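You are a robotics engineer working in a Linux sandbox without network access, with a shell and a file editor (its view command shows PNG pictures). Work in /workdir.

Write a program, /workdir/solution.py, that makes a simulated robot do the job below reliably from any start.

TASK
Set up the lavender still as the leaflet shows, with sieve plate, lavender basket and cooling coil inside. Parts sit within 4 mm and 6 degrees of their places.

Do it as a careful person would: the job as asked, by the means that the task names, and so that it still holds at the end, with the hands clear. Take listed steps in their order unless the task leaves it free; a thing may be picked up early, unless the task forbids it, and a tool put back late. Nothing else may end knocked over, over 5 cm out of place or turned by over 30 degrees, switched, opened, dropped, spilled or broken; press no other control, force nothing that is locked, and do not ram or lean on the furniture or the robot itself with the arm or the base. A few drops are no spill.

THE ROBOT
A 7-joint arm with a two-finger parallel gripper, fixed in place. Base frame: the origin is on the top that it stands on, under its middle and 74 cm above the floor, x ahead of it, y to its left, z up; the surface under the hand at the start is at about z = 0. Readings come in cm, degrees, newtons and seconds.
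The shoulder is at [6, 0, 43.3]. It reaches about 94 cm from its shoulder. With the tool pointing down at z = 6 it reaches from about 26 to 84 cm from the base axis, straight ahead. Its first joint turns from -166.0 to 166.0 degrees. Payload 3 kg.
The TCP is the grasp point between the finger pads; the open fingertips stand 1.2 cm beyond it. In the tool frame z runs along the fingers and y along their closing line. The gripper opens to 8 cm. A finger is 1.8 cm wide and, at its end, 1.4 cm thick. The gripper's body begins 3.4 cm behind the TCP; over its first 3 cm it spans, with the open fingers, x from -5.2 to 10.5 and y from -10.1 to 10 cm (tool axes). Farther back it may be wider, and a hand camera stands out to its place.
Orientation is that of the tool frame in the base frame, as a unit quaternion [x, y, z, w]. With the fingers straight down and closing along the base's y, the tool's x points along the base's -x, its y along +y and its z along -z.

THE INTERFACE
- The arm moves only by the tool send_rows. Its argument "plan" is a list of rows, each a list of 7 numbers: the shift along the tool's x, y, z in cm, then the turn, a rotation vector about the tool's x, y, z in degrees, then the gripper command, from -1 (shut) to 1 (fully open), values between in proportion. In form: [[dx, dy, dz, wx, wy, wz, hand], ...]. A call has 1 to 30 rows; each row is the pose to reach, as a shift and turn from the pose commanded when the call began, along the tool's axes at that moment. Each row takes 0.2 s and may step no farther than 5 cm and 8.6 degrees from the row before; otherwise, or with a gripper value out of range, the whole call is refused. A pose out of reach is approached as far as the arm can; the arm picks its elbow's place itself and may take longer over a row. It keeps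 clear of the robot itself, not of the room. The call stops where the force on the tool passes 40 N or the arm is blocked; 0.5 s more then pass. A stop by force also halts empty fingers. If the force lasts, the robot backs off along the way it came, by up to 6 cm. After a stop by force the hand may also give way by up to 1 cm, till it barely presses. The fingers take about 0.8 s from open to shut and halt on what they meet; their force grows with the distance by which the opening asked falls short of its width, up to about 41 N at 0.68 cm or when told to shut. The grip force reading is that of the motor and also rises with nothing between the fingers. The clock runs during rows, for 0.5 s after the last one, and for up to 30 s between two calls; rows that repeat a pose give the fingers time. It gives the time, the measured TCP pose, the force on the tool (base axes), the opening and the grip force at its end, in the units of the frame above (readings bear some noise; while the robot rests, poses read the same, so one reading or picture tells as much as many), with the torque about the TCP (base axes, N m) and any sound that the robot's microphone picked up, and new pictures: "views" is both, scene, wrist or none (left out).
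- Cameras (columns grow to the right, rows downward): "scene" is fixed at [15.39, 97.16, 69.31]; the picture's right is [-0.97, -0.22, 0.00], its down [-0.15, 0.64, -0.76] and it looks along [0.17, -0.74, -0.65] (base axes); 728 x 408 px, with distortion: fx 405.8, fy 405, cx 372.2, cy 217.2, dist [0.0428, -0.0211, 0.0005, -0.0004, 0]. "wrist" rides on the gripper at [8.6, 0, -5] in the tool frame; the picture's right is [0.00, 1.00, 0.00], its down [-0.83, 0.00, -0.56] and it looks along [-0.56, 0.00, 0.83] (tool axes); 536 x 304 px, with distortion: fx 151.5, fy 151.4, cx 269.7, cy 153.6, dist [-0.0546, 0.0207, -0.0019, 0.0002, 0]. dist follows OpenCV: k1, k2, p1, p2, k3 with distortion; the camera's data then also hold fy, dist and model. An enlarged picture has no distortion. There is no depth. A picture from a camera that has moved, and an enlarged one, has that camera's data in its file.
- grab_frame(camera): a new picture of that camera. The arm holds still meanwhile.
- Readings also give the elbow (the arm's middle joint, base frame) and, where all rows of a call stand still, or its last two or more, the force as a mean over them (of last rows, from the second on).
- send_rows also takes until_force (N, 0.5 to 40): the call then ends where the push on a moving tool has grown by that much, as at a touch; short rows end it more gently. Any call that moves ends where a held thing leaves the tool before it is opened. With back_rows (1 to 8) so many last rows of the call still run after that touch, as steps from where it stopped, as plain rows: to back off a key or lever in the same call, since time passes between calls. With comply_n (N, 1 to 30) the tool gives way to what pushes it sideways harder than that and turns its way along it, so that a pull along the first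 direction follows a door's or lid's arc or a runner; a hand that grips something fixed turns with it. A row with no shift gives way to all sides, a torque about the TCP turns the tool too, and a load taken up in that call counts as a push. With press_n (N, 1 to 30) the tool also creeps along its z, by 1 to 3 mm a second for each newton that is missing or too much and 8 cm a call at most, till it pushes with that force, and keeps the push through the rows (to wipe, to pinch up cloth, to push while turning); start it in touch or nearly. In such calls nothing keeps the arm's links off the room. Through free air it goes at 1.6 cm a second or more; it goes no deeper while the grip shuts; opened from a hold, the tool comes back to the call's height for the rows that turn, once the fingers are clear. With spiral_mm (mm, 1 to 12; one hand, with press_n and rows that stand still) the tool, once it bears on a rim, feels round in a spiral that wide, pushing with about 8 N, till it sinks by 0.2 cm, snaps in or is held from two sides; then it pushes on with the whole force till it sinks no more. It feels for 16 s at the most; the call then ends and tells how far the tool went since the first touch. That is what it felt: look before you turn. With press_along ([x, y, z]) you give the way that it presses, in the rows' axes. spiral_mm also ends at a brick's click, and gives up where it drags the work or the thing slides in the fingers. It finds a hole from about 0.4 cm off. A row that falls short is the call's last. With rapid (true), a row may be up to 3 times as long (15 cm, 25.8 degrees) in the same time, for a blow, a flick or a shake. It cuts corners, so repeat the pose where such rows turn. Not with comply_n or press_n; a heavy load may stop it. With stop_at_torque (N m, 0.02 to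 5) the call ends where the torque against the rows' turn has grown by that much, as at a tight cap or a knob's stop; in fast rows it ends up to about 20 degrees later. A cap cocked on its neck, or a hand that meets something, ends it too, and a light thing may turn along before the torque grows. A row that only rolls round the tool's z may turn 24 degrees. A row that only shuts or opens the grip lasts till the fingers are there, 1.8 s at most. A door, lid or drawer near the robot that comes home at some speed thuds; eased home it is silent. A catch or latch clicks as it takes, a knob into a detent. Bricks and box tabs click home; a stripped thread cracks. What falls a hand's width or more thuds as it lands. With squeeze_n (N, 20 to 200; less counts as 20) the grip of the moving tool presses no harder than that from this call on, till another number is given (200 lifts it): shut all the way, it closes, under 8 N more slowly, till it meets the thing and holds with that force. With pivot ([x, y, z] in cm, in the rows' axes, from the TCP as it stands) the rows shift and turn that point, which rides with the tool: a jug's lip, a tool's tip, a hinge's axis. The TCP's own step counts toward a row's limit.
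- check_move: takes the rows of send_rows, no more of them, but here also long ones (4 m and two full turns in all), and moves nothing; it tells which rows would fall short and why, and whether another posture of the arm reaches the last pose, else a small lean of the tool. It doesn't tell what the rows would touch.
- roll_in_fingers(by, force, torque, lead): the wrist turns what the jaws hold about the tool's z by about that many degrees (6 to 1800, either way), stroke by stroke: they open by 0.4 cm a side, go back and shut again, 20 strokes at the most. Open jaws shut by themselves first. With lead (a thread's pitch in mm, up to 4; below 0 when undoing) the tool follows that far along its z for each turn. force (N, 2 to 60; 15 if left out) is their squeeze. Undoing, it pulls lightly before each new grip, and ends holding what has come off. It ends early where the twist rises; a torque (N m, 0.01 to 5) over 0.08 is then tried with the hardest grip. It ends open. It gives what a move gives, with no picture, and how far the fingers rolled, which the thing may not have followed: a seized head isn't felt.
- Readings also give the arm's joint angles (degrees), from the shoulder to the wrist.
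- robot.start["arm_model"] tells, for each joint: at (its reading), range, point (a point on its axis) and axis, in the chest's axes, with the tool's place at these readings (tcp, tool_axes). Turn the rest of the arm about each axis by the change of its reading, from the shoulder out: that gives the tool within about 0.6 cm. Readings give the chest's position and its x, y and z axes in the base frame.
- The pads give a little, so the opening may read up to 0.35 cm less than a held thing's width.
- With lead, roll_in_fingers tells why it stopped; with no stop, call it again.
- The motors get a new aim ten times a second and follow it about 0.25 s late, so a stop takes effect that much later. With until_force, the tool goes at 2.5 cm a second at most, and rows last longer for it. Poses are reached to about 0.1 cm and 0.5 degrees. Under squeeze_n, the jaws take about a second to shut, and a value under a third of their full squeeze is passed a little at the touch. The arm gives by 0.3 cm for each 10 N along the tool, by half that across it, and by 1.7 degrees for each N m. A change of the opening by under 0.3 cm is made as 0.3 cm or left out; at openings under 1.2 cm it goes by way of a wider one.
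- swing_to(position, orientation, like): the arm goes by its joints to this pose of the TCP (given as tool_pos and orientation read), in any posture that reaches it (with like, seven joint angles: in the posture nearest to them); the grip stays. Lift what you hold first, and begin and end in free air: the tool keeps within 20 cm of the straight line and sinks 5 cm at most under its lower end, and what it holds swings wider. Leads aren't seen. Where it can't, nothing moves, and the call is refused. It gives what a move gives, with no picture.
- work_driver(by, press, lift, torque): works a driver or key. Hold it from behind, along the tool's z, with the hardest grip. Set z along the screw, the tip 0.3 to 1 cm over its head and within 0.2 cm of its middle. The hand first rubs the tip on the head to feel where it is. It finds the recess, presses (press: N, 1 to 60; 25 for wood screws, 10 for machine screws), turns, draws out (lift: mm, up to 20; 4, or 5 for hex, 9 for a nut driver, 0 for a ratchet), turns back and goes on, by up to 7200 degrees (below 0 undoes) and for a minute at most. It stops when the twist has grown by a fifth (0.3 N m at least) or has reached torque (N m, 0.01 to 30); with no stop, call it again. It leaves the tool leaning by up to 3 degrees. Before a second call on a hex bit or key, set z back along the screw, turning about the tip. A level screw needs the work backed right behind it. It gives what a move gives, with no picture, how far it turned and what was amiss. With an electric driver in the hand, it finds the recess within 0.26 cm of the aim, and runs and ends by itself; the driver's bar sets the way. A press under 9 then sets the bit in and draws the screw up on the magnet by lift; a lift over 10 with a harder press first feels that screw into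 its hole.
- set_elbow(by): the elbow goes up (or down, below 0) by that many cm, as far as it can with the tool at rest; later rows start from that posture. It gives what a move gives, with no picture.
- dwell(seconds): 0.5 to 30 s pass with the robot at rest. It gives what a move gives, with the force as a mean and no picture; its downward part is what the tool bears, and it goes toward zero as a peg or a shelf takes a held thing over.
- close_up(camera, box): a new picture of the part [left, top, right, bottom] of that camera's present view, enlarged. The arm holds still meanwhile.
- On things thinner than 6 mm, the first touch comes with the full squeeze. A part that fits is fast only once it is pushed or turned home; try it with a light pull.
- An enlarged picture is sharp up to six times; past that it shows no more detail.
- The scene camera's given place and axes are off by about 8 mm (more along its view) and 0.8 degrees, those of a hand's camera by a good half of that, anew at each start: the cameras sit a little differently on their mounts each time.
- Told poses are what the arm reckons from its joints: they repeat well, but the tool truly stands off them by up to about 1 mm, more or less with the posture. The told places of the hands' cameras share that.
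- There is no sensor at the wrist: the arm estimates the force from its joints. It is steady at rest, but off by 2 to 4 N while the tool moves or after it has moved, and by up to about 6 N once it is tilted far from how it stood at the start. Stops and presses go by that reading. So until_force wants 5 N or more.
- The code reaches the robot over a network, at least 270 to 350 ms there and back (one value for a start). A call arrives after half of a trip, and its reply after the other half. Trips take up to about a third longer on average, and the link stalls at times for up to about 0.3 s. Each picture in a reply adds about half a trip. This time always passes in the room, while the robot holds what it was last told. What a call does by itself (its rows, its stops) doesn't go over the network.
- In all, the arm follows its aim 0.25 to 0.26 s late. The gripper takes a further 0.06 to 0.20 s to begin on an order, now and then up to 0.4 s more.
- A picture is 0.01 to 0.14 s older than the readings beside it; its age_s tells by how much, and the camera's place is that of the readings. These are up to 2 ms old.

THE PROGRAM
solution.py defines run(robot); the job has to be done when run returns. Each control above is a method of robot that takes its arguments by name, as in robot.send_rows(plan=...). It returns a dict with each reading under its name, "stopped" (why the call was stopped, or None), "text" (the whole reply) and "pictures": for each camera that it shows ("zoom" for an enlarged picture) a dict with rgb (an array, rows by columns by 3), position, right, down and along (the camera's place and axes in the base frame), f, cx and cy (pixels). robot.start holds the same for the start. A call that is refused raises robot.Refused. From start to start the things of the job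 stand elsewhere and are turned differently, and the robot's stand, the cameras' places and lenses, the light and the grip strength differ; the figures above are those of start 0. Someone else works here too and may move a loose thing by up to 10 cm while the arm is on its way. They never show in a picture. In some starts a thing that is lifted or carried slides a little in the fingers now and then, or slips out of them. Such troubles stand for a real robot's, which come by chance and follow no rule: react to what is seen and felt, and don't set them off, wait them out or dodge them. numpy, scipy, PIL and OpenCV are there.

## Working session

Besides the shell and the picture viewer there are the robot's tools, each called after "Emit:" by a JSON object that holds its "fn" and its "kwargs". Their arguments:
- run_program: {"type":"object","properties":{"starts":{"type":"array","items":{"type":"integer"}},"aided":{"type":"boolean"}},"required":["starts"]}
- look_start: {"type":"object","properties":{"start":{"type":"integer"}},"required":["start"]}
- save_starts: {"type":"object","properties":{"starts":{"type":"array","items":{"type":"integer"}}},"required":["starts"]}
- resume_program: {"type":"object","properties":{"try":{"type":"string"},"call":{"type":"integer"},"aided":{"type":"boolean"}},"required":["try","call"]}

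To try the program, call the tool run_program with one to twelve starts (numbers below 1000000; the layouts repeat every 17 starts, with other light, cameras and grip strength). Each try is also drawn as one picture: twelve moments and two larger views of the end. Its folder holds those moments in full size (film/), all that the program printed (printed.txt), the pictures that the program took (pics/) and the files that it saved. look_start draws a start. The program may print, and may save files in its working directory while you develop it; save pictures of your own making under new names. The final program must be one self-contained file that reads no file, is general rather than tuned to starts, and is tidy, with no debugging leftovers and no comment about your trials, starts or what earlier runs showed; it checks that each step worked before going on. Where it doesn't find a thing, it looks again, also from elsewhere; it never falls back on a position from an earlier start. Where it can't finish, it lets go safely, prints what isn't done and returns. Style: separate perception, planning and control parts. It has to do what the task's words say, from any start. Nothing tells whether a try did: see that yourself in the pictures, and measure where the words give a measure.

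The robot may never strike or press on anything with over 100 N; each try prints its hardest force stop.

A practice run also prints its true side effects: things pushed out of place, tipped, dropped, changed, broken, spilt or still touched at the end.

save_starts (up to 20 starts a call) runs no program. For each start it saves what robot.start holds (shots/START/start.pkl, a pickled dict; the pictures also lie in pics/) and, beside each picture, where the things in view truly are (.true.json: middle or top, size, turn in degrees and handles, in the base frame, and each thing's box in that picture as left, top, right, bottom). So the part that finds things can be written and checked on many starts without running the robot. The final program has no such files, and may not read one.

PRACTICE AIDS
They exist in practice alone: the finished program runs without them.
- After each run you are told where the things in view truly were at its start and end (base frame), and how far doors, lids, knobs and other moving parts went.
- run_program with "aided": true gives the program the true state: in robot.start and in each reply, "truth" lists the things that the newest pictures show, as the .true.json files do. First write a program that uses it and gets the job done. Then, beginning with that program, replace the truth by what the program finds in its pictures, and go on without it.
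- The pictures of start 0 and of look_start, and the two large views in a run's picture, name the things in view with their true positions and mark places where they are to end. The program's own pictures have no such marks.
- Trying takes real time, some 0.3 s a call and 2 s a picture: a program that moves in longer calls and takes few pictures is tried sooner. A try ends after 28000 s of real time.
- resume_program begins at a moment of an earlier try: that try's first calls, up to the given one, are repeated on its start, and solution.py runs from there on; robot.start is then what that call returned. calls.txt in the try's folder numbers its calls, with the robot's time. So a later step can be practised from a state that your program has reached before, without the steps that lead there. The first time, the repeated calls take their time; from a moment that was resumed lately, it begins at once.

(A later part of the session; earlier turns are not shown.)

```bash
cd /workdir && cat src/h_plan.py
```

```text
# ======================================================================
# Planning: free space, grasps, ways in and out, and paths
# ======================================================================

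TRAVEL_MARGIN = 2.0
JOINT_MARGIN = 4.5
LEAST_ROOM = 0.12
PICK_GAPS, RELEASE_GAPS = (2.0, 1.0), (1.2, 0.7, 0.45)  # how much wider than the part the fingers open
FULL_RESERVE = 1.8  # how far a part in a deep grip can slide down before it leaves the pads
PUSH_GAP, LENS_ROOM = 0.7, 3.0
COSTLIEST = 35.0
LOOKOUT_HEIGHT = 13.5  # the empty hand comes in above every loose part

Grasp = namedtuple("Grasp", "cost tool width")  # the tool's pose in the part's frame
# The tool's offsets at which it is past a seat's mouth, in free air with the part, and in free air without it.
Route = namedtuple("Route", "mouth loaded empty")
# The part's pose and its depth in the seat there; the way in and out, and the posture in which that way begins.
Visit = namedtuple("Visit", "cost pose depth route joints opening")
Plan = namedtuple("Plan", "cost grasp pick place")
# The tool's pose where a push begins; its way; the offset and posture from which it comes; the part's likely pose after it.
Push = namedtuple("Push", "tool way above joints outcome")


PALM_FIELD, FINGER_FIELD = Field(PALM, 0.2), Field(Body(*fingers_at(0.0).shapes[:3]), 0.08)
HAND_CORNERS = np.concatenate([fingers_at(FULL_OPENING).corners, PALM.corners])


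def hand_distance(tool, opening, columns):
    """How far the hand is from the nearest of the points, which are the columns of an array."""
    back = inverse(tool).astype(np.float32)
    own = back[:3, :3] @ columns + back[:3, 3:]
    palm = PALM_FIELD.nearest(own)
    own[1] = np.abs(own[1]) - opening / 2
    return min(palm, FINGER_FIELD.nearest(own))


def columns_of(points):
    return np.ascontiguousarray(points.T, np.float32)


class Space:
    """The things on the table as clouds of points, with the room that the robot has among them."""

    PLINTH_POINTS = PLINTH.surface(1.2)
    PLINTH_COLUMNS = columns_of(PLINTH_POINTS[PLINTH_POINTS[:, 2] < 60])
    # Balls that cover the arm: the joint whose frame holds the ball, its place in that frame, its radius.
    BALLS = ((2, (4, 0, -12), 7.0), (3, (0, 0, 0), 8.5), (3, (-8, 0, 9), 7.0), (3, (-8, 0, 18), 7.0),
             (4, (0, 4, -11), 7.0), (4, (0, -4, -11), 7.0), (5, (0, 5, 0), 6.5), (5, (0, -5, 0), 6.5),
             (6, (0, 0, -4), 5.5), (6, (0, 0, 1), 5.5))

    def __init__(self, kinematics, things):
        self.kinematics, self.things = kinematics, things
        clouds = [apply(thing.pose, thing.kind.points) for thing in things]
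        self.clouds = [columns_of(cloud) for cloud in clouds]
        self.lows = np.array([cloud.min(axis=0) for cloud in clouds]).reshape(-1, 3)
        self.highs = np.array([cloud.max(axis=0) for cloud in clouds]).reshape(-1, 3)
        self.tree = cKDTree(np.concatenate(clouds + [self.PLINTH_POINTS]))

    def hand_room(self, tool, opening, limit=TRAVEL_MARGIN):
        """The room round the hand; the fingertips may come close to the table, and the robot shuns its plinth."""
        corners = apply(tool, HAND_CORNERS)
        low, high = corners.min(axis=0) - limit, corners.max(axis=0) + limit
        if low[2] + limit < 0.08:
            return 0.0
        room = min(limit, np.min(corners[:, 2] + np.where(HAND_CORNERS[:, 2] > -1, 0.9, -0.3)))
        for k in np.flatnonzero(np.all((self.lows < high) & (self.highs > low), axis=1)):
            room = min(room, hand_distance(tool, opening, self.clouds[k]))
            if room < 0:
                return room
        if low[0] < 16 and low[1] < 23 and high[1] > -14:
            room = min(room, hand_distance(tool, FULL_OPENING, self.PLINTH_COLUMNS) - 0.6)
        return room

    def load_room(self, tool, load, limit=TRAVEL_MARGIN):
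        """The room round the points of a held part, which are given in the tool's frame."""
        points = apply(tool, load)
        return min(limit, points[:, 2].min(), self.tree.query(points, distance_upper_bound=limit)[0].min())

    def clearance(self, points):
        """The room round some points, negative if they reach into a thing."""
        low, high = points.min(axis=0) - TRAVEL_MARGIN, points.max(axis=0) + TRAVEL_MARGIN
        near = [self.things[k] for k in np.flatnonzero(np.all((self.lows < high) & (self.highs > low), axis=1))]
        return min(TRAVEL_MARGIN, PLINTH.distance(points).min(),
                   *(thing.kind.bulk.distance(apply(inverse(thing.pose), points)).min() for thing in near))

    def arm_room(self, joints, limit=TRAVEL_MARGIN):
        frames = self.kinematics.frames(joints)
        centres = np.stack([frames[..., k, :3, :3] @ at + frames[..., k, :3, 3] for k, at, _ in self.BALLS], axis=-2)
        reach = np.minimum(self.tree.query(centres, distance_upper_bound=10 + limit)[0], centres[..., 2])
        return np.minimum((reach - [radius for _, _, radius in self.BALLS]).min(axis=-1), limit)

    def room(self, tool, opening, load, limit=TRAVEL_MARGIN):
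        room = self.hand_room(tool, opening, limit)
        return room if load is None or room <= 0 else self.load_room(tool, load, room)


def wedges(kind, hold, tool):
    """Whether the closing fingers would meet a wider piece of the part beyond the stretch that they are to hold."""
    faces = np.meshgrid(np.linspace(-0.9, 0.9, 13), np.array([-1, 1]) * (hold.width / 2 + 0.04), np.linspace(-0.7, FINGERTIP, 13))
    faces = apply(tool, np.stack(faces, axis=-1).reshape(-1, 3))
    along = apply(inverse(hold.at), faces)[:, 2]
    return np.any((kind.bulk.distance(faces) < 0) & ((along < hold.low) | (along > hold.high)))


@functools.lru_cache(maxsize=None)
def grasps_of(kind):
    """The ways to hold a part, the handiest first."""
    found = []
    tilts = [0] + [sign * t for t in (8, 15, 22, 30, 40, 50, 60, 75, 90, 110, 130, 150) for sign in (-1, 1)] + [180]
    for hold, tilt in itertools.product(kind.holds, tilts):
        if hold.blind[0] < tilt < hold.blind[1]:
            continue
        cosine, sine = np.abs(level(tilt)[:2]) + 1e-9
        ahead, behind = (min(reach / cosine, PAD_ASIDE / sine) for reach in (PAD_AHEAD, PAD_BEHIND))
        length = hold.high - hold.low
        for reserve in (0.55, 0.72, *np.arange(0.95, 2.0, 0.25), *np.arange(2.4, length + 0.5, 0.8)):
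            overlap = min(reserve, length) - max(reserve - ahead - behind, 0)
            height = hold.high - reserve + ahead if abs(tilt) <= 90 else hold.low + reserve - ahead
            tool = hold.at @ tool_down((0, 0, height), 0, tilt)
            if (overlap > min(0.5, 0.9 * length) and hand_distance(tool, hold.width + 0.6, columns_of(kind.points)) > 0.1
                    and not wedges(kind, hold, tool) and kind.bulk.distance(apply(tool, [LENS]))[0] > LENS_ROOM):
                above = np.clip((tool[2, 3] - kind.weight[2]) / 2, -1, 1)
                cost = (hold.cost + min(abs(tilt), 90) / 30 + 0.5 * (1 - above) + 2 * max(min(length, 1.5) - overlap, 0)
                        + 6 * max(FULL_RESERVE - reserve, 0) ** 2)
                found.append(Grasp(cost, tool, hold.width))
    return sorted(found, key=lambda grasp: grasp.cost)


def load_of(kind, grasp):
    """Points on the part, in the tool's frame."""
    return apply(inverse(grasp.tool), kind.bulk.surface(1.0))


class Planner:
    """Plans for one part among the other things, from the posture that the arm has now."""

    def __init__(self, kinematics, things, table, joints, failed=()):
        self.kinematics, self.table, self.joints, self.failed = kinematics, table, np.asarray(joints), failed
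        self.space = Space(kinematics, things)

    def distance(self, joints):
        """A cost for the way from the present posture."""
        return np.abs((joints - self.joints) / (400, 300, 300, 300, 300, 300, 300)).sum(axis=-1)

    def effort(self, joints):
        return self.kinematics.strain(joints) + self.distance(joints)

    def transfer(self, kind, pose, depth, goals):
        """The best grasp with which the part can be taken from `depth` deep in a seat and set at one of the goals."""
        best, bound, patience = None, COSTLIEST, np.inf
        for grasp in grasps_of(kind):
            patience -= 1
            if grasp.cost + 1.0 >= bound or patience < 0:
                break
            pick = self.visit(kind, pose, depth, grasp, bound - grasp.cost, picking=True)
            place = pick and self.placing(kind, goals, grasp, bound - grasp.cost - pick.cost)
            if place:
                best = Plan(grasp.cost + pick.cost + place.cost, grasp, pick, place)
                bound, patience = best.cost - 0.4, 4 * (pick.cost + place.cost) ** 1.5
        return best

    def placing(self, kind, goals, grasp, bound=COSTLIEST):
        """The best way to set the held part at one of the goals: (pose, depth of the seat) pairs, the best first."""
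        for goal, depth in goals:
            visit = self.visit(kind, goal, depth, grasp, bound, picking=False)
            if visit:
                return visit
        return None

    def regrasp_pays(self, kind, plan, goals):
        """Whether a far better grasp than the plan's would do at the goals, if the part stood free on the table."""
        return any(self.placing(kind, goals, grasp, plan.place.cost + 4) for grasp in grasps_of(kind)
                   if grasp.cost < plan.grasp.cost - 5 and apply(grasp.tool, HAND_CORNERS)[:, 2].min() > 0.1)

    def visit(self, kind, pose, depth, grasp, bound, picking):
        """The best way for the hand to take the part from a pose or to leave it there, if it costs under `bound`."""
        poses = kind.spins(pose)
        tools = np.array(poses) @ grasp.tool
        efforts = np.maximum(*(self.kinematics.least_costs(shift(z=rise) @ tools, self.effort) for rise in (0, depth + 2)))
        openings = [min(grasp.width + extra, FULL_OPENING) for extra in (PICK_GAPS if picking else RELEASE_GAPS)]
        queue = [(effort, k, None, None) for k, effort in enumerate(efforts) if tools[k, 2, 2] < 0.3
                 and not any(close(tools[k], other, 1, 12) for other in self.failed)]
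        heapq.heapify(queue)
        best, tries = None, 0
        while queue and queue[0][0] < bound - 0.2 and tries < (3 if best else 9):
            _, k, cost, opening = heapq.heappop(queue)
            if cost is None:
                cost, opening = min((0.5 * n + self.crowding(self.space.hand_room(tools[k], opening, 1.2)), opening)
                                    for n, opening in enumerate(openings))
                heapq.heappush(queue, (efforts[k] + cost, k, cost, opening))
                continue
            tries += 1
            for extra, route in self.routes(kind, poses[k], grasp, depth, opening, LOOKOUT_HEIGHT * picking):
                effort, joints = self.postures_along(tools[k], route, picking)
                if cost + extra + effort < bound:
                    bound = cost + extra + effort
                    best = Visit(bound, poses[k], depth, route, joints, opening)
                if effort < efforts[k] + 0.7:
                    break
        return best

    @staticmethod
    def crowding(room):
        return 3.0 * (1.2 - room) ** 2 if room >= LEAST_ROOM else np.inf

    def routes(self, kind, pose, grasp, depth, opening, height):
        """Ways out to free air, with their costs: up out of the seat or aside, then on upward or at a slant.

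        The empty hand goes up to `height`, and a part that might swing down in the fingers gets room to hang."""
        tool, load = pose @ grasp.tool, load_of(kind, grasp)
        own, free = columns_of(apply(pose, kind.points)), TRAVEL_MARGIN + 0.2
        lever = abs(np.cross(apply(pose, kind.weight) - tool[:3, 3], UP) @ tool[:3, 1])
        hanging = np.linalg.norm(load, axis=1).max() + free if lever > 1.5 else 0.0
        outward = heading(tool[:3, 3] - self.kinematics.shoulder)
        aside = 3.5 * level(heading(np.cross(tool[:3, 1], UP)))
        mouths = [(0.0, UP * (depth + 2.5), min(0.7, self.space.load_room(moved(tool, UP * (depth + 0.8)), load) - 0.2))]
        mouths += [(2.0, UP + side * aside, 0.7) for side in (1, -1) if not depth]
        ways = [(0.0, UP), (0.5, unit(0.3 * UP - tool[:3, 2]))]
        ways += [(0.3 * slant + 0.15 + abs(off) / 200, unit(UP + slant * level(outward + off)))
                 for off in (0, -25, 25, -50, 50) for slant in (0.5, 1.0, 1.7)]
        for (first, mouth, least), (then, way) in itertools.product(mouths, sorted(ways, key=lambda way: way[0])):
            offsets = [*np.linspace(0 * mouth, mouth, int(np.linalg.norm(mouth)) + 2)[1:], *np.outer(range(1, 20), way) + mouth]
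            tightest, loaded = 1.2, None
            for offset in offsets:
                there = moved(tool, offset)
                room, beside = self.space.hand_room(there, opening, free + 0.1), hand_distance(there, opening, own)
                tightest = min(tightest, room)
                if room < LEAST_ROOM or beside < 0.05:
                    break
                if offset[2] < depth + 0.8:
                    continue
                carried = self.space.load_room(there, load, free + 0.1)
                if carried < least:
                    break
                if loaded is None and offset[2] >= mouth[2] and min(room, carried) > free and there[2, 3] > hanging:
                    loaded = offset
                if loaded is not None and min(room, beside) > free and offset[2] > max(5.0, height - tool[2, 3]):
                    yield first + then + self.crowding(tightest) / 3, Route(mouth, loaded, offset)
                    break

    def postures_along(self, spot, route, picking):
        """The cost of the arm's postures along a route from a tool pose, and the posture in which to come in."""
        kinematics, outside = self.kinematics, moved(spot, route.empty if picking else route.loaded)
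        inner, outer, last = (kinematics.postures(tool) for tool in (spot, outside, moved(spot, route.empty)))
        if not (len(inner) and len(last) and np.any(kinematics.margin(outer) > JOINT_MARGIN)):
            return np.inf, None
        within = kinematics.strain(inner) + np.where(self.space.arm_room(inner) < 1.0, np.inf, 0)
        hard = np.min(within[:, None] + np.maximum(np.abs(inner[:, None] - outer).max(axis=2) - 30, 0) / 10, axis=0)

        def cost(joints):
            nearest = np.argmin(np.abs(joints[:, None, 3:] - outer[:, 3:]).max(axis=2)
                                + 0.1 * np.abs(joints[:, None, 2] - outer[:, 2]), axis=1)
            own = kinematics.strain(joints)
            return np.maximum(own, hard[nearest]) + 0.2 * own + self.distance(joints) + self.ban(joints)

        joints = kinematics.best(outside, cost)
        return cost(joints[None])[0], joints

    def ban(self, joints):
        """An infinite cost for the postures that the arm cannot swing to."""
        free = (self.kinematics.margin(joints) > JOINT_MARGIN) & (self.space.arm_room(joints) >= TRAVEL_MARGIN)
        return np.where(free, 0, np.inf)

    def overhang(self, spots):
        """How far each spot lies outside of what is known to be table."""
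        return np.maximum(np.max(spots[:, :2] @ self.table[:, :2].T + self.table[:, 2], axis=1), 0)

    def roominess(self, spots):
        """For each spot of the table, how well the hand could work there."""
        beside = [np.minimum(self.space.tree.query(spots * (1, 1, 0) + UP * z)[0], most) for z, most in ((1, 9), (8, 14), (17, 14))]
        awkward = np.maximum(np.abs(np.hypot(spots[:, 0], spots[:, 1]) - 50) - 13, 0) / 3
        return np.mean(beside, axis=0) - awkward - 2 * self.overhang(spots)

    def parking(self, kind, holes, avoid):
        """Goals for setting a part down, in order to take it anew: the holes, then the roomiest spots of the table."""
        spots = np.array([level(a) * r for a in range(-100, 101, 3) for r in range(32, 69, 2)])
        spots = spots[self.overhang(spots) == 0]
        merit = self.roominess(spots) - np.linalg.norm(spots - avoid, axis=1) / 30
        merit[np.linalg.norm(spots - avoid, axis=1) < 8] = -np.inf
        chosen = []
        for spot in spots[np.argsort(-merit)]:
            if len(chosen) < 2 and all(np.linalg.norm(spot - other) > 10 for other in chosen):
                chosen.append(spot)
        tilts = (0,) * kind.stands + kind.rests[:1]
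        poses = [moved(pose, spot) for tilt in tilts for spot in chosen for pose in kind.attitudes(tilt, 60)]
        goals = [(hole, HOLE_DEPTH) for hole in holes]
        goals += [(pose, 0.0) for pose in poses if self.space.clearance(apply(pose, kind.points)) > 1.0]
        return [(pose @ turn(z=a), depth) for pose, depth in goals for a in (range(0, 360, 30) if kind.dial else [0])]

    def nudge(self, kind, pose):
        """The push with the shut fingers that leaves the most room for taking a part, or None."""
        points, weight = apply(pose, kind.points), apply(pose, kind.weight)
        flat = (points - weight) * (1, 1, 0)
        spread = np.sum(flat ** 2, axis=1).mean()
        hands = [(spin @ grasp.tool, min(grasp.width + 1, FULL_OPENING)) for grasp in grasps_of(kind)
                 if grasp.cost < grasps_of(kind)[0].cost + 5 for spin in kind.spins(pose)]
        hands = [hand for hand in hands if hand[0][2, 2] < -0.5 and apply(hand[0], HAND_CORNERS)[:, 2].min() > 0.1]
        hands = hands[::len(hands) // 150 + 1]

        def motion(lever, way):
            share = spread / (spread + lever @ lever)
            return nudged(np.eye(4), (*way * share, 0, 0, math.degrees(np.cross(lever, way)[2] * share / spread)), weight)

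        def merit(lever, way):
            move = motion(lever, way)
            access = max([0.0] + [self.space.hand_room(move @ tool, opening) for tool, opening in hands])
            return 3 * access + self.roominess(apply(move, [weight]))[0] - np.linalg.norm(way) / 10

        trials = [(np.zeros(3), level(a) * length) for a in range(0, 360, 15) for length in (3, 6, 9, 12)]
        trials += [(level(a + side) * (extent - inset), level(a) * length) for a in range(0, 360, 15) for side in (90, -90)
                   for length in (2, 3.5) for inset in (1.2, 2.8) if (extent := np.max(flat @ level(a + side))) > 4.5]
        least, now = min(0.5, self.space.clearance(points) - 0.15), merit(*np.zeros((2, 3)))
        rated = [(merit(lever, way), lever, way) for lever, way in trials
                 if all(self.space.clearance(apply(motion(lever, k / 6 * way), points[::3])) > least for k in range(1, 7))]
        pushes = (self.pushing(columns_of(points), weight + lever, way, motion(lever, way) @ pose)
                  for rating, lever, way in sorted(rated, key=lambda entry: -entry[0]) if rating > now)
        return next(filter(None, pushes), None)

    def pushing(self, own, aim, way, outcome):
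        """How the hand can push the points of a part along a way through the point `aim`; or None."""
        ahead, room = unit(way), self.space.hand_room
        stroke = way + PUSH_GAP * ahead
        for height, tilt, yaw in itertools.product((-0.5, 0.5, 1.3, 2.1), (0, -13, 13, -26, 26), range(0, 360, 15)):
            tools = (tool_down(aim + UP * height - back * ahead, heading(way) + yaw, tilt) for back in np.arange(10, 0, -0.2))
            tool = next((tool for tool in tools if hand_distance(tool, 0, own) < PUSH_GAP), None)
            if (tool is None or PALM_FIELD.nearest(columns_of(apply(inverse(tool), own.T))) < 1.1
                    or hand_distance(moved(tool, PUSH_GAP * ahead), 0, own) > 0.1
                    or any(room(moved(tool, share * stroke), 0) < 0.4 for share in np.linspace(0, 1, 10))
                    or any(close(tool, other, 1, 12) for other in self.failed)):
                continue
            for above in (rise * direction for rise in (LOOKOUT_HEIGHT, 24) for direction in (UP, -tool[:3, 2])):
                down, up = ([moved(tool, end + share * above) for share in np.linspace(0, 1, 20)] for end in (0, stroke))
                if (all(room(there, 0) > 0.4 for there in down + up) and all(hand_distance(there, 0, own) > 0.25 for there in down)
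                        and room(down[-1], FULL_OPENING) >= TRAVEL_MARGIN and room(up[-1], FULL_OPENING) > 1
                        and self.kinematics.least_costs(down[::19] + up[::19], self.kinematics.strain).max() < 4):
                    return Push(tool, stroke, above, self.kinematics.best(down[-1], self.effort), outcome)
        return None

    def lookout(self, point, distance, yaws):
        """The handiest posture from which the camera sees a point, facing one of these ways; or None."""
        tools = [tool_down((0, 0, 0), yaw, tilt) for yaw in yaws for tilt in (0, -15, 15, -30)]
        tools = [moved(tool, point - apply(tool, LENS + distance * CLEAR_SIGHT)) for tool in tools]
        efforts = self.kinematics.least_costs(tools, self.effort) + np.tile((0, 0.2, 0.2, 0.5), len(yaws))
        for k in np.argsort(efforts)[:np.sum(efforts < 8)]:
            if self.space.hand_room(tools[k], FULL_OPENING, 2.8) >= 2.8:
                joints = self.kinematics.best(tools[k], lambda joints: self.effort(joints) + self.ban(joints))
                if joints is not None and self.effort(joints) + self.ban(joints) < 9:
                    return joints
        return None


class Router:
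    """Finds ways for the arm through free air, from its present posture, with the points of a held part if any."""

    SWEEP = np.array([0.6, 0.6, 0.3, 0.5, 0.25, 0.25, 0.12])  # about how far a degree of each joint moves the hand
    STRIDE = np.array([10, 12, 10, 7, 20, 14, 25])

    def __init__(self, space, joints, opening, load):
        self.space, self.kinematics, self.joints, self.opening, self.load = space, space.kinematics, joints, opening, load
        self.tool = self.kinematics.tool(joints)
        self.room_here = space.room(self.tool, opening, load)

    def path(self, goal):
        """Postures through which the arm can swing to the posture `goal`, or None."""
        if self.free(self.joints, goal):
            return [goal]
        free = functools.lru_cache(None)(lambda first, last: self.free(np.array(first), np.array(last)))
        ends = [self.escapes(self.joints), self.escapes(goal)]
        for (_, first), (_, last) in sorted(itertools.product(*ends), key=lambda pair: pair[0][0] + pair[1][0]):
            stops = [tuple(posture) for posture in (self.joints, first, last, goal)]
            if free(*stops[:2]) and free(*stops[2:]) and free(*stops[1:3]):
                return self.shortened([self.joints, first, last, goal])
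        return self.detour(goal)

    def escapes(self, joints):
        """The posture itself and others above it, with their costs."""
        tool, found = self.kinematics.tool(joints), [(0.0, joints)]
        outward = level(heading(tool[:3, 3] - self.kinematics.shoulder))
        for rise, out in itertools.product((0, 5, 10, 16, 23, 32, 42), (0, -9, 9, -20, 18)):
            if (rise or out) and tool[2, 3] + rise < 62:
                other = self.kinematics.nearest(moved(tool, rise * UP + out * outward), joints, 40)
                if other is not None and self.kinematics.margin(other) > JOINT_MARGIN:
                    found.append((rise + abs(out) / 2 + np.abs(other - joints).max() / 20, other))
        return found

    def detour(self, goal, rounds=900):
        """Grow random chains of postures from both ends, favouring high ones, till two of them can be joined."""
        random = np.random.default_rng(0)
        trees = [[self.joints]], [[goal]]
        for k in range(rounds):
            own, other = trees[k % 2], trees[1 - k % 2]
            heights = np.minimum(self.kinematics.tool(np.array([chain[-1] for chain in own]))[:, 2, 3], 50)
            chain = own[np.argmax(heights + random.gumbel(size=len(own)) * 6)]
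            posture = np.clip(chain[-1] + random.normal(size=7) * self.STRIDE * random.uniform(0.3, 1.3),
                              self.kinematics.low + JOINT_MARGIN, self.kinematics.high - JOINT_MARGIN)
            if self.free(chain[-1], posture):
                own.append(chain + [posture])
                for near in sorted(other, key=lambda end: np.abs(end[-1] - posture) @ self.SWEEP)[:2]:
                    if self.free(posture, near[-1]):
                        return self.shortened((own[-1] + near[::-1])[::-1 if k % 2 else 1])
        return None

    def shortened(self, stops):
        """The stops after the first, without those that can be skipped."""
        if len(stops) == 1:
            return []
        k = next(k for k in range(len(stops) - 1, 0, -1) if k == 1 or self.free(stops[0], stops[k]))
        return [stops[k]] * bool(np.any(stops[k] != stops[0])) + self.shortened(stops[k:])

    def free(self, first, last):
        """Whether the joints can go straight from one posture to the other; less room will do near a tight start."""
        count = int(np.abs(last - first) @ self.SWEEP / 1.2) + 2
        joints = np.linspace(first, last, count)
        tools = self.kinematics.tool(joints)
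        gone = np.linalg.norm(tools[:, :3, 3] - self.tool[:3, 3], axis=1)
        needed = np.minimum(TRAVEL_MARGIN, self.room_here - 0.2 + gone / 8) - 0.01
        order = sorted(range(count), key=lambda k: (k % 8 > 0, k % 2))
        return bool(np.all(tools[:, 2, 2] < 0.4)
                    and all(self.space.room(tools[k], self.opening, self.load) >= needed[k] for k in order)
                    and np.all(self.space.arm_room(joints) >= needed - 1.0))
```

```bash
cd /workdir && cat src/j_scout.py src/g_scene.py
```

```text
# ======================================================================
# Control: getting about, and finding things
# ======================================================================

def corners_of(*things):
    return np.concatenate([apply(thing.pose, thing.kind.body.corners) for thing in things])


class Scout:
    """Takes the hand through free air, and keeps the scene up to date."""

    SURVEY_HEIGHT, SURVEY_RADIUS = 42.0, 45.0
    SWEEP = ((-18, (0.25, 0.55)), (18, (0.35,)))  # the hand's tilt and the tiles' heights, stop by stop

    def __init__(self, robot):
        self.arm, self.scene = Arm(robot), Scene(Optics())
        self.eyes = Eyes(robot, self.arm, self.scene.optics)
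        self.failed = []  # tool poses that turned out to be blocked

    def planner(self, *without):
        return Planner(self.arm.kinematics, self.scene.things(*without), self.scene.table, self.arm.joints, self.failed)

    def travel(self, joints, part=None, load=None):
        """Swing to a posture, with the part that is held and its points."""
        space = Space(self.arm.kinematics, self.scene.things(part))
        path = Router(space, self.arm.joints, self.arm.opening, load).path(joints)
        if path is None:
            raise Blocked("there is no free way for the arm")
        for posture in path:
            self.arm.swing(posture)

    def sweep(self, offset=0.0):
        """Views of the whole table from above."""
        arm, views = self.arm, []
        if arm.tool[2, 3] < self.SURVEY_HEIGHT and self.scene.stand.pose is None:
            arm.slide(moved(arm.tool, UP * (self.SURVEY_HEIGHT - arm.tool[2, 3])), 10, None)
        bearings = np.arange(-105, 96, 20)[::-1 if arm.tool[1, 3] > 0 else 1] + offset
        for bearing, (tilt, heights) in zip(bearings, itertools.cycle(self.SWEEP)):
            spot = arm.kinematics.shoulder * (1, 1, 0) + level(bearing) * self.SURVEY_RADIUS + UP * self.SURVEY_HEIGHT
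            with contextlib.suppress(Blocked):
                self.travel(arm.kinematics.best(tool_down(spot, bearing, tilt), arm.kinematics.strain))
                arm.open(FULL_OPENING)
                views += [self.eyes.tile((0.5, height), 2) for height in heights]
        return views

    def survey(self):
        """Find everything, sweeping the table anew if need be; then learn how the camera sits."""
        views = []
        for offset in (0, 10, -10):
            views += self.sweep(offset)
            self.scene.optics.balance(views)
            self.scene.survey(views)
            if not self.scene.missing() and self.scene.has(LEAFLET):
                break
        if self.scene.stand.pose is None:
            raise Trouble("the stand is not to be seen")
        stand, search = self.scene.stand, self.scene.search(views, self.scene.stand)
        self.scene.optics.calibrate(views + self.views_round(stand, (30, 20, 30, 20)), stand, search.screens)
        for thing in self.scene.things(stand):
            if thing.kind is not WALL:
                self.scene.refit(views, thing)

    def views_round(self, thing, distances, margin=1.0):
        """Views of a thing from as many sides as there are distances, as far as the hand can get there."""
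        views = []
        for k, distance in enumerate(distances):
            yaw = heading(thing.middle) + (k + 0.5) * 360 / len(distances) - 180
            joints = self.planner().lookout(thing.middle, distance, yaw + np.arange(-30, 31, 15))
            if joints is not None:
                with contextlib.suppress(Blocked):
                    self.travel(joints)
                    self.arm.open(FULL_OPENING)
                    views.append(self.eyes.on(corners_of(thing), margin))
        return views

    def find(self, part):
        """Look for a part where it should be, then round that place, then all over the table; tells if it is found."""
        scene = self.scene
        if part.pose is not None:
            if self.verify(part, part.pose):
                return True
            views = self.views_round(part, (38, 38, 38), 18.0)
            scene.refresh(views, scene.loose_near(part, 25.0))
            if self.confirm(part, scene.guesses(views, part, part.middle, 25.0)):
                return True
        for offset in (10, -10):
            part.pose = None
            if self.confirm(part, scene.guesses(self.sweep(offset), part, np.zeros(3), 88.0)):
                return True
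        return False

    def confirm(self, part, guesses):
        """Look at the likeliest guesses in turn, till the part is clearly seen at one of them."""
        return any(self.verify(part, guess.pose, CONVINCING) for guess in guesses[:3] if guess.score > FAINT)

    def verify(self, part, pose, least=PLAUSIBLE):
        """Look closely at a place; tells whether the part is seen there."""
        before, part.pose = part.pose, pose
        if self.scene.examine(self.views_round(part, (23, 23, 23), 5.0), part, least):
            return True
        part.pose = before
        return False
# ======================================================================
# Perception: what stands where on the table
# ======================================================================

class Optics:
    """What is learnt about the hand camera: the colour balance, and how it truly sits on its mount."""

    def __init__(self):
        self.gain, self.mount = np.ones(3), np.eye(4)

    def balance(self, views):
        """Take the commonest colour near the robot, the table's, for a neutral grey."""
        ground = np.array([level(a) * r for a in range(-70, 71, 2) for r in range(22, 56, 2)])
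        colours = []
        for view in views:
            pixels = view.pixels(ground)
            column, row = pixels[view.within(pixels)].astype(int).T
            colours.append(view.rgb[row, column].astype(float))
        colours = np.concatenate(colours)
        self.gain = TABLE_GREY / np.median(colours[np.ptp(colours, axis=1) < 0.25 * colours.max(axis=1)], axis=0)

    def calibrate(self, views, stand, screens):
        """Fit the mount and the stand's pose together."""
        sights = [(view, screens_before(view, stand.middle, STAND.body.reach, screens))
                  for view in views if view.shows(stand.middle, 12)]

        def sightings(values):
            mount, pose = self.mount @ nudged(np.eye(4), values[6:]), nudged(stand.pose, values[:6])
            return [(view, view.told @ mount, STAND.body, pose, hiding) for view, hiding in sights]

        values, outlines = fit_edges(sightings, [*RESTING, *[0.5] * 3, *[0.4] * 3], (16, 10, 6, 4, 3, 2))
        self.mount, stand.pose = self.mount @ nudged(np.eye(4), values[6:]), nudged(stand.pose, values[:6])
        return support_of(outlines)


class Scene:
    """The stand, the parts and the other things, as last seen."""

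    def __init__(self, optics):
        self.optics, self.stand, self.others = optics, Thing(STAND), []
        self.parts = [Thing(kind) for kind in PARTS]
        self.table = None  # the sides of a piece of the floor plan that is known to be table
        self.named = {thing.name: thing for thing in [self.stand, *self.parts]}

    def things(self, *without):
        return [t for t in [self.stand, *self.parts, *self.others] if t.pose is not None and t not in without]

    def search(self, views, *without):
        return Search(views, self.things(*without))

    def missing(self):
        return [thing for thing in [self.stand, *self.parts] if thing.pose is None]

    def has(self, kind):
        return any(thing.kind is kind for thing in self.others)

    def loose_near(self, part, radius):
        """The other things round a part that somebody might have moved."""
        return [thing for thing in self.things(part) if not thing.seated and thing.kind not in (LEAFLET, WALL)
                and np.linalg.norm((thing.middle - part.middle)[:2]) < radius]

    def riders(self, thing):
        """The parts that stand on a board."""
        return [part for part in self.things(thing) if part.kind.on and ground_under(part.middle, [thing])]

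    def move(self, thing, pose):
        for part in self.riders(thing):
            part.pose = pose @ inverse(thing.pose) @ part.pose
        thing.pose = pose

    def holes_for(self, kind):
        return [t.pose @ kind.stowed for t in self.others if t.kind is PARTS_BOARD and kind.stowed is not None]

    def supports(self, part):
        """The things that a seated part stands on."""
        return [self.named[name] for name in (part.kind.on, *(["cooling coil"] if part.name == "swan neck" else []))]

    def seat_of(self, part):
        """Where the part belongs, going by the things that it stands on."""
        first, *second = self.supports(part)
        seat = first.pose @ part.kind.seat
        if second:
            high, low = apply(first.pose, SOCKETS[0]), apply(second[0].pose, SOCKETS[1])
            seat = frame([*(high + low)[:2] / 2, seat[2, 3]]) @ turn(z=heading(low - high)) @ shift(-NECK_SPAN / 2)
        return seat

    def depth_of(self, part):
        """How far the part has to rise to come out of the seat or the hole that it is in."""
        places = [(hole, HOLE_DEPTH) for hole in self.holes_for(part.kind)] + [(self.seat_of(part), part.kind.depth)]
        return max([depth for pose, depth in places if np.linalg.norm(part.middle - apply(pose, part.kind.body.middle))
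                    < 1.5 + depth / 2] + [0.0])

    def refit(self, views, thing):
        """Take the thing's pose from the views if they bear it out; gives their rating."""
        search = self.search(views, thing)
        find = search.either_end(search.again(thing.kind, thing.pose, slack_at_rest(thing.pose)))
        if find.score > PLAUSIBLE:
            thing.pose = find.pose
        return find.score

    def touch_up(self, views, thing):
        """Correct the pose of a thing that has not moved; tells whether the views show it."""
        find = self.search(views, thing).fitted(thing.kind, thing.pose, SEATED)
        if find.score > FAINT:
            thing.pose = find.pose
        return find.score > FAINT

    def refresh(self, views, things):
        """Check those of the things that are well in view, and follow any that has left its place."""
        for thing in things:
            search = self.search(views, thing)
            if search.share_in_view(thing.kind, thing.pose) > 0.6:
                find = search.again(thing.kind, thing.pose, slack_at_rest(thing.pose))
                if find.score < FAINT:
                    self.follow(views, thing)
                elif find.score > CONVINCING and not thing.kind.alike(thing.pose, find.pose, 0.3, 3):
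                    self.move(thing, find.pose)

    def follow(self, views, thing):
        """Look for a thing round the place where it was; tells whether it is found."""
        for guess in self.guesses(views, thing, thing.middle, 14.0)[:1]:
            if guess.score > PLAUSIBLE + 0.05:
                self.move(thing, guess.pose)
                return True
        return False

    def guesses(self, views, thing, centre, radius):
        """Where the thing may be at rest within `radius` of a point, the likeliest first."""
        kind = thing.kind
        search = self.search(views, thing, *self.riders(thing))
        finds = [find for height in ((0, BOARD_TOP) if kind.on else (0,))
                 for find in search.candidates(kind, (0, *kind.rests), (*centre[:2], height), radius)]
        return ranked(finds + [search.again(kind, hole, RESTING) for hole in self.holes_for(kind)])

    def sits(self, views, part):
        """Whether the views show the part in its seat; if so, it counts as seated."""
        search, kind = self.search(views, part), part.kind
        seat = kind.spun(self.seat_of(part), part.pose)
        find = simplest_of([search.fitted(kind, seat, RESTING), search.again(kind, seat, LOOSE)], 0.75)
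        off = apply(find.pose, kind.body.middle) - apply(seat, kind.body.middle)
        part.seated = find.score > PLAUSIBLE - 0.05 and abs(off[2]) < 0.3 and kind.alike(seat, find.pose, 0.5, 4)
        if part.seated:
            part.pose = frame([*find.pose[:2, 3], seat[2, 3]]) @ turn(z=heading(find.pose[:3, 0]))
        return part.seated

    def examine(self, views, part, least):
        """Find a part, however it lies, in close views of its place; tells whether it is there with the `least` rating."""
        search, kind = self.search(views, part), part.kind
        if self.depth_of(part) == kind.depth and self.sits(views, part):
            return True
        finds = [search.again(kind, part.pose, slack_at_rest(part.pose)), *self.guesses(views, part, part.middle, 5.0)]
        rest = best_of(finds)
        finds = [rest, search.again(kind, rest.pose, LOOSE), search.again(kind, part.pose, LOOSE)]
        if best_of(finds).score < CONVINCING:
            points = [part.middle, apply(rest.pose, kind.body.middle)][:2 if rest.score > FAINT else 1]
            finds += [search.tumbled(kind, point + UP) for point in points]
        find = search.either_end(simplest_of(finds, 0.8))
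        if find.score > least:
            part.pose = find.pose
        return find.score > least

    def survey(self, views):
        """Find whatever is still missing in views from above."""
        if self.stand.pose is None:
            self.stand.pose = next((f.pose for f in self.search(views).candidates(STAND, (0,), radius=70, count=2)
                                    if f.score > 0.2), None)
            if self.stand.pose is None:
                return
            self.optics.calibrate(views, self.stand, self.search(views, self.stand).screens)
        self.find_parts_board(views)
        self.find_leaflet(views)
        self.find_small_things(views)
        self.mark_table()

    def mark_table(self):
        """The table reaches at least from the robot's foot to every thing of the job."""
        spots = [thing.middle for thing in self.things() if thing.kind not in (WALL, PLANT, PHIAL)] + [np.zeros(3)]
        self.table = ConvexHull([(spot + 3 * level(a))[:2] for spot in spots for a in range(0, 360, 45)]).equations

    def find_parts_board(self, views):
        """The swan neck stands in this board, and tells it from other boards."""
        neck, search = self.named["swan neck"], self.search(views)
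        if neck.pose is None:
            pairs = [(board, search.fitted(neck.kind, board.pose @ neck.kind.stowed, RESTING / 2))
                     for find in search.candidates(PARTS_BOARD, (0,)) for half_turn in (0, 180)
                     for board in [search.fitted(PARTS_BOARD, nudged(find.pose, (0, 0, 0, 0, 0, half_turn),
                                                                     PARTS_BOARD.body.middle), RESTING)]]
            for board, found in sorted(pairs, key=lambda pair: -pair[0].score - pair[1].score)[:1]:
                if min(board.score, found.score) > PLAUSIBLE:
                    neck.pose = found.pose
                    self.others.append(Thing(PARTS_BOARD, board.pose))

    def find_leaflet(self, views):
        if not self.has(LEAFLET):
            for find in self.search(views).facing_robot(LEAFLET, 100)[:1]:
                if find.score > CONVINCING:
                    self.others += [Thing(LEAFLET, find.pose), Thing(WALL, find.pose)]

    def find_small_things(self, views):
        """Give each piece of the table to the kind that matches it best; parts may also lie on their sides."""
        kinds = [part.kind for part in self.missing() if part.name != "swan neck"]
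        search = self.search(views)
        finds = [find for kind in kinds for find in search.candidates(kind, (0,))]
        finds += [search.fitted(kind, pose, RESTING / 2) for kind in kinds for pose in self.holes_for(kind)]
        finds += [find for kind in (PLANT, PHIAL) for find in search.candidates(kind, (0,), radius=112, count=5)]
        sure = assigned(finds, CONVINCING)
        search = Search(views, self.things() + sure)
        for kind in kinds:
            if not any(find.kind is kind for find in sure):
                finds += search.candidates(kind, kind.rests)
        for find in assigned(finds, PLAUSIBLE):
            if find.kind.on:
                self.named[find.kind.name].pose = find.pose
            else:
                self.others.append(Thing(find.kind, find.pose))


def assigned(finds, least):
    """The best finds that leave each other room, one for each part."""
    taken = []
    for find in ranked(finds):
        if find.score > least and not any(find.kind.on and other.kind is find.kind or overlap(find, other) for other in taken):
            taken.append(find)
    return taken
```

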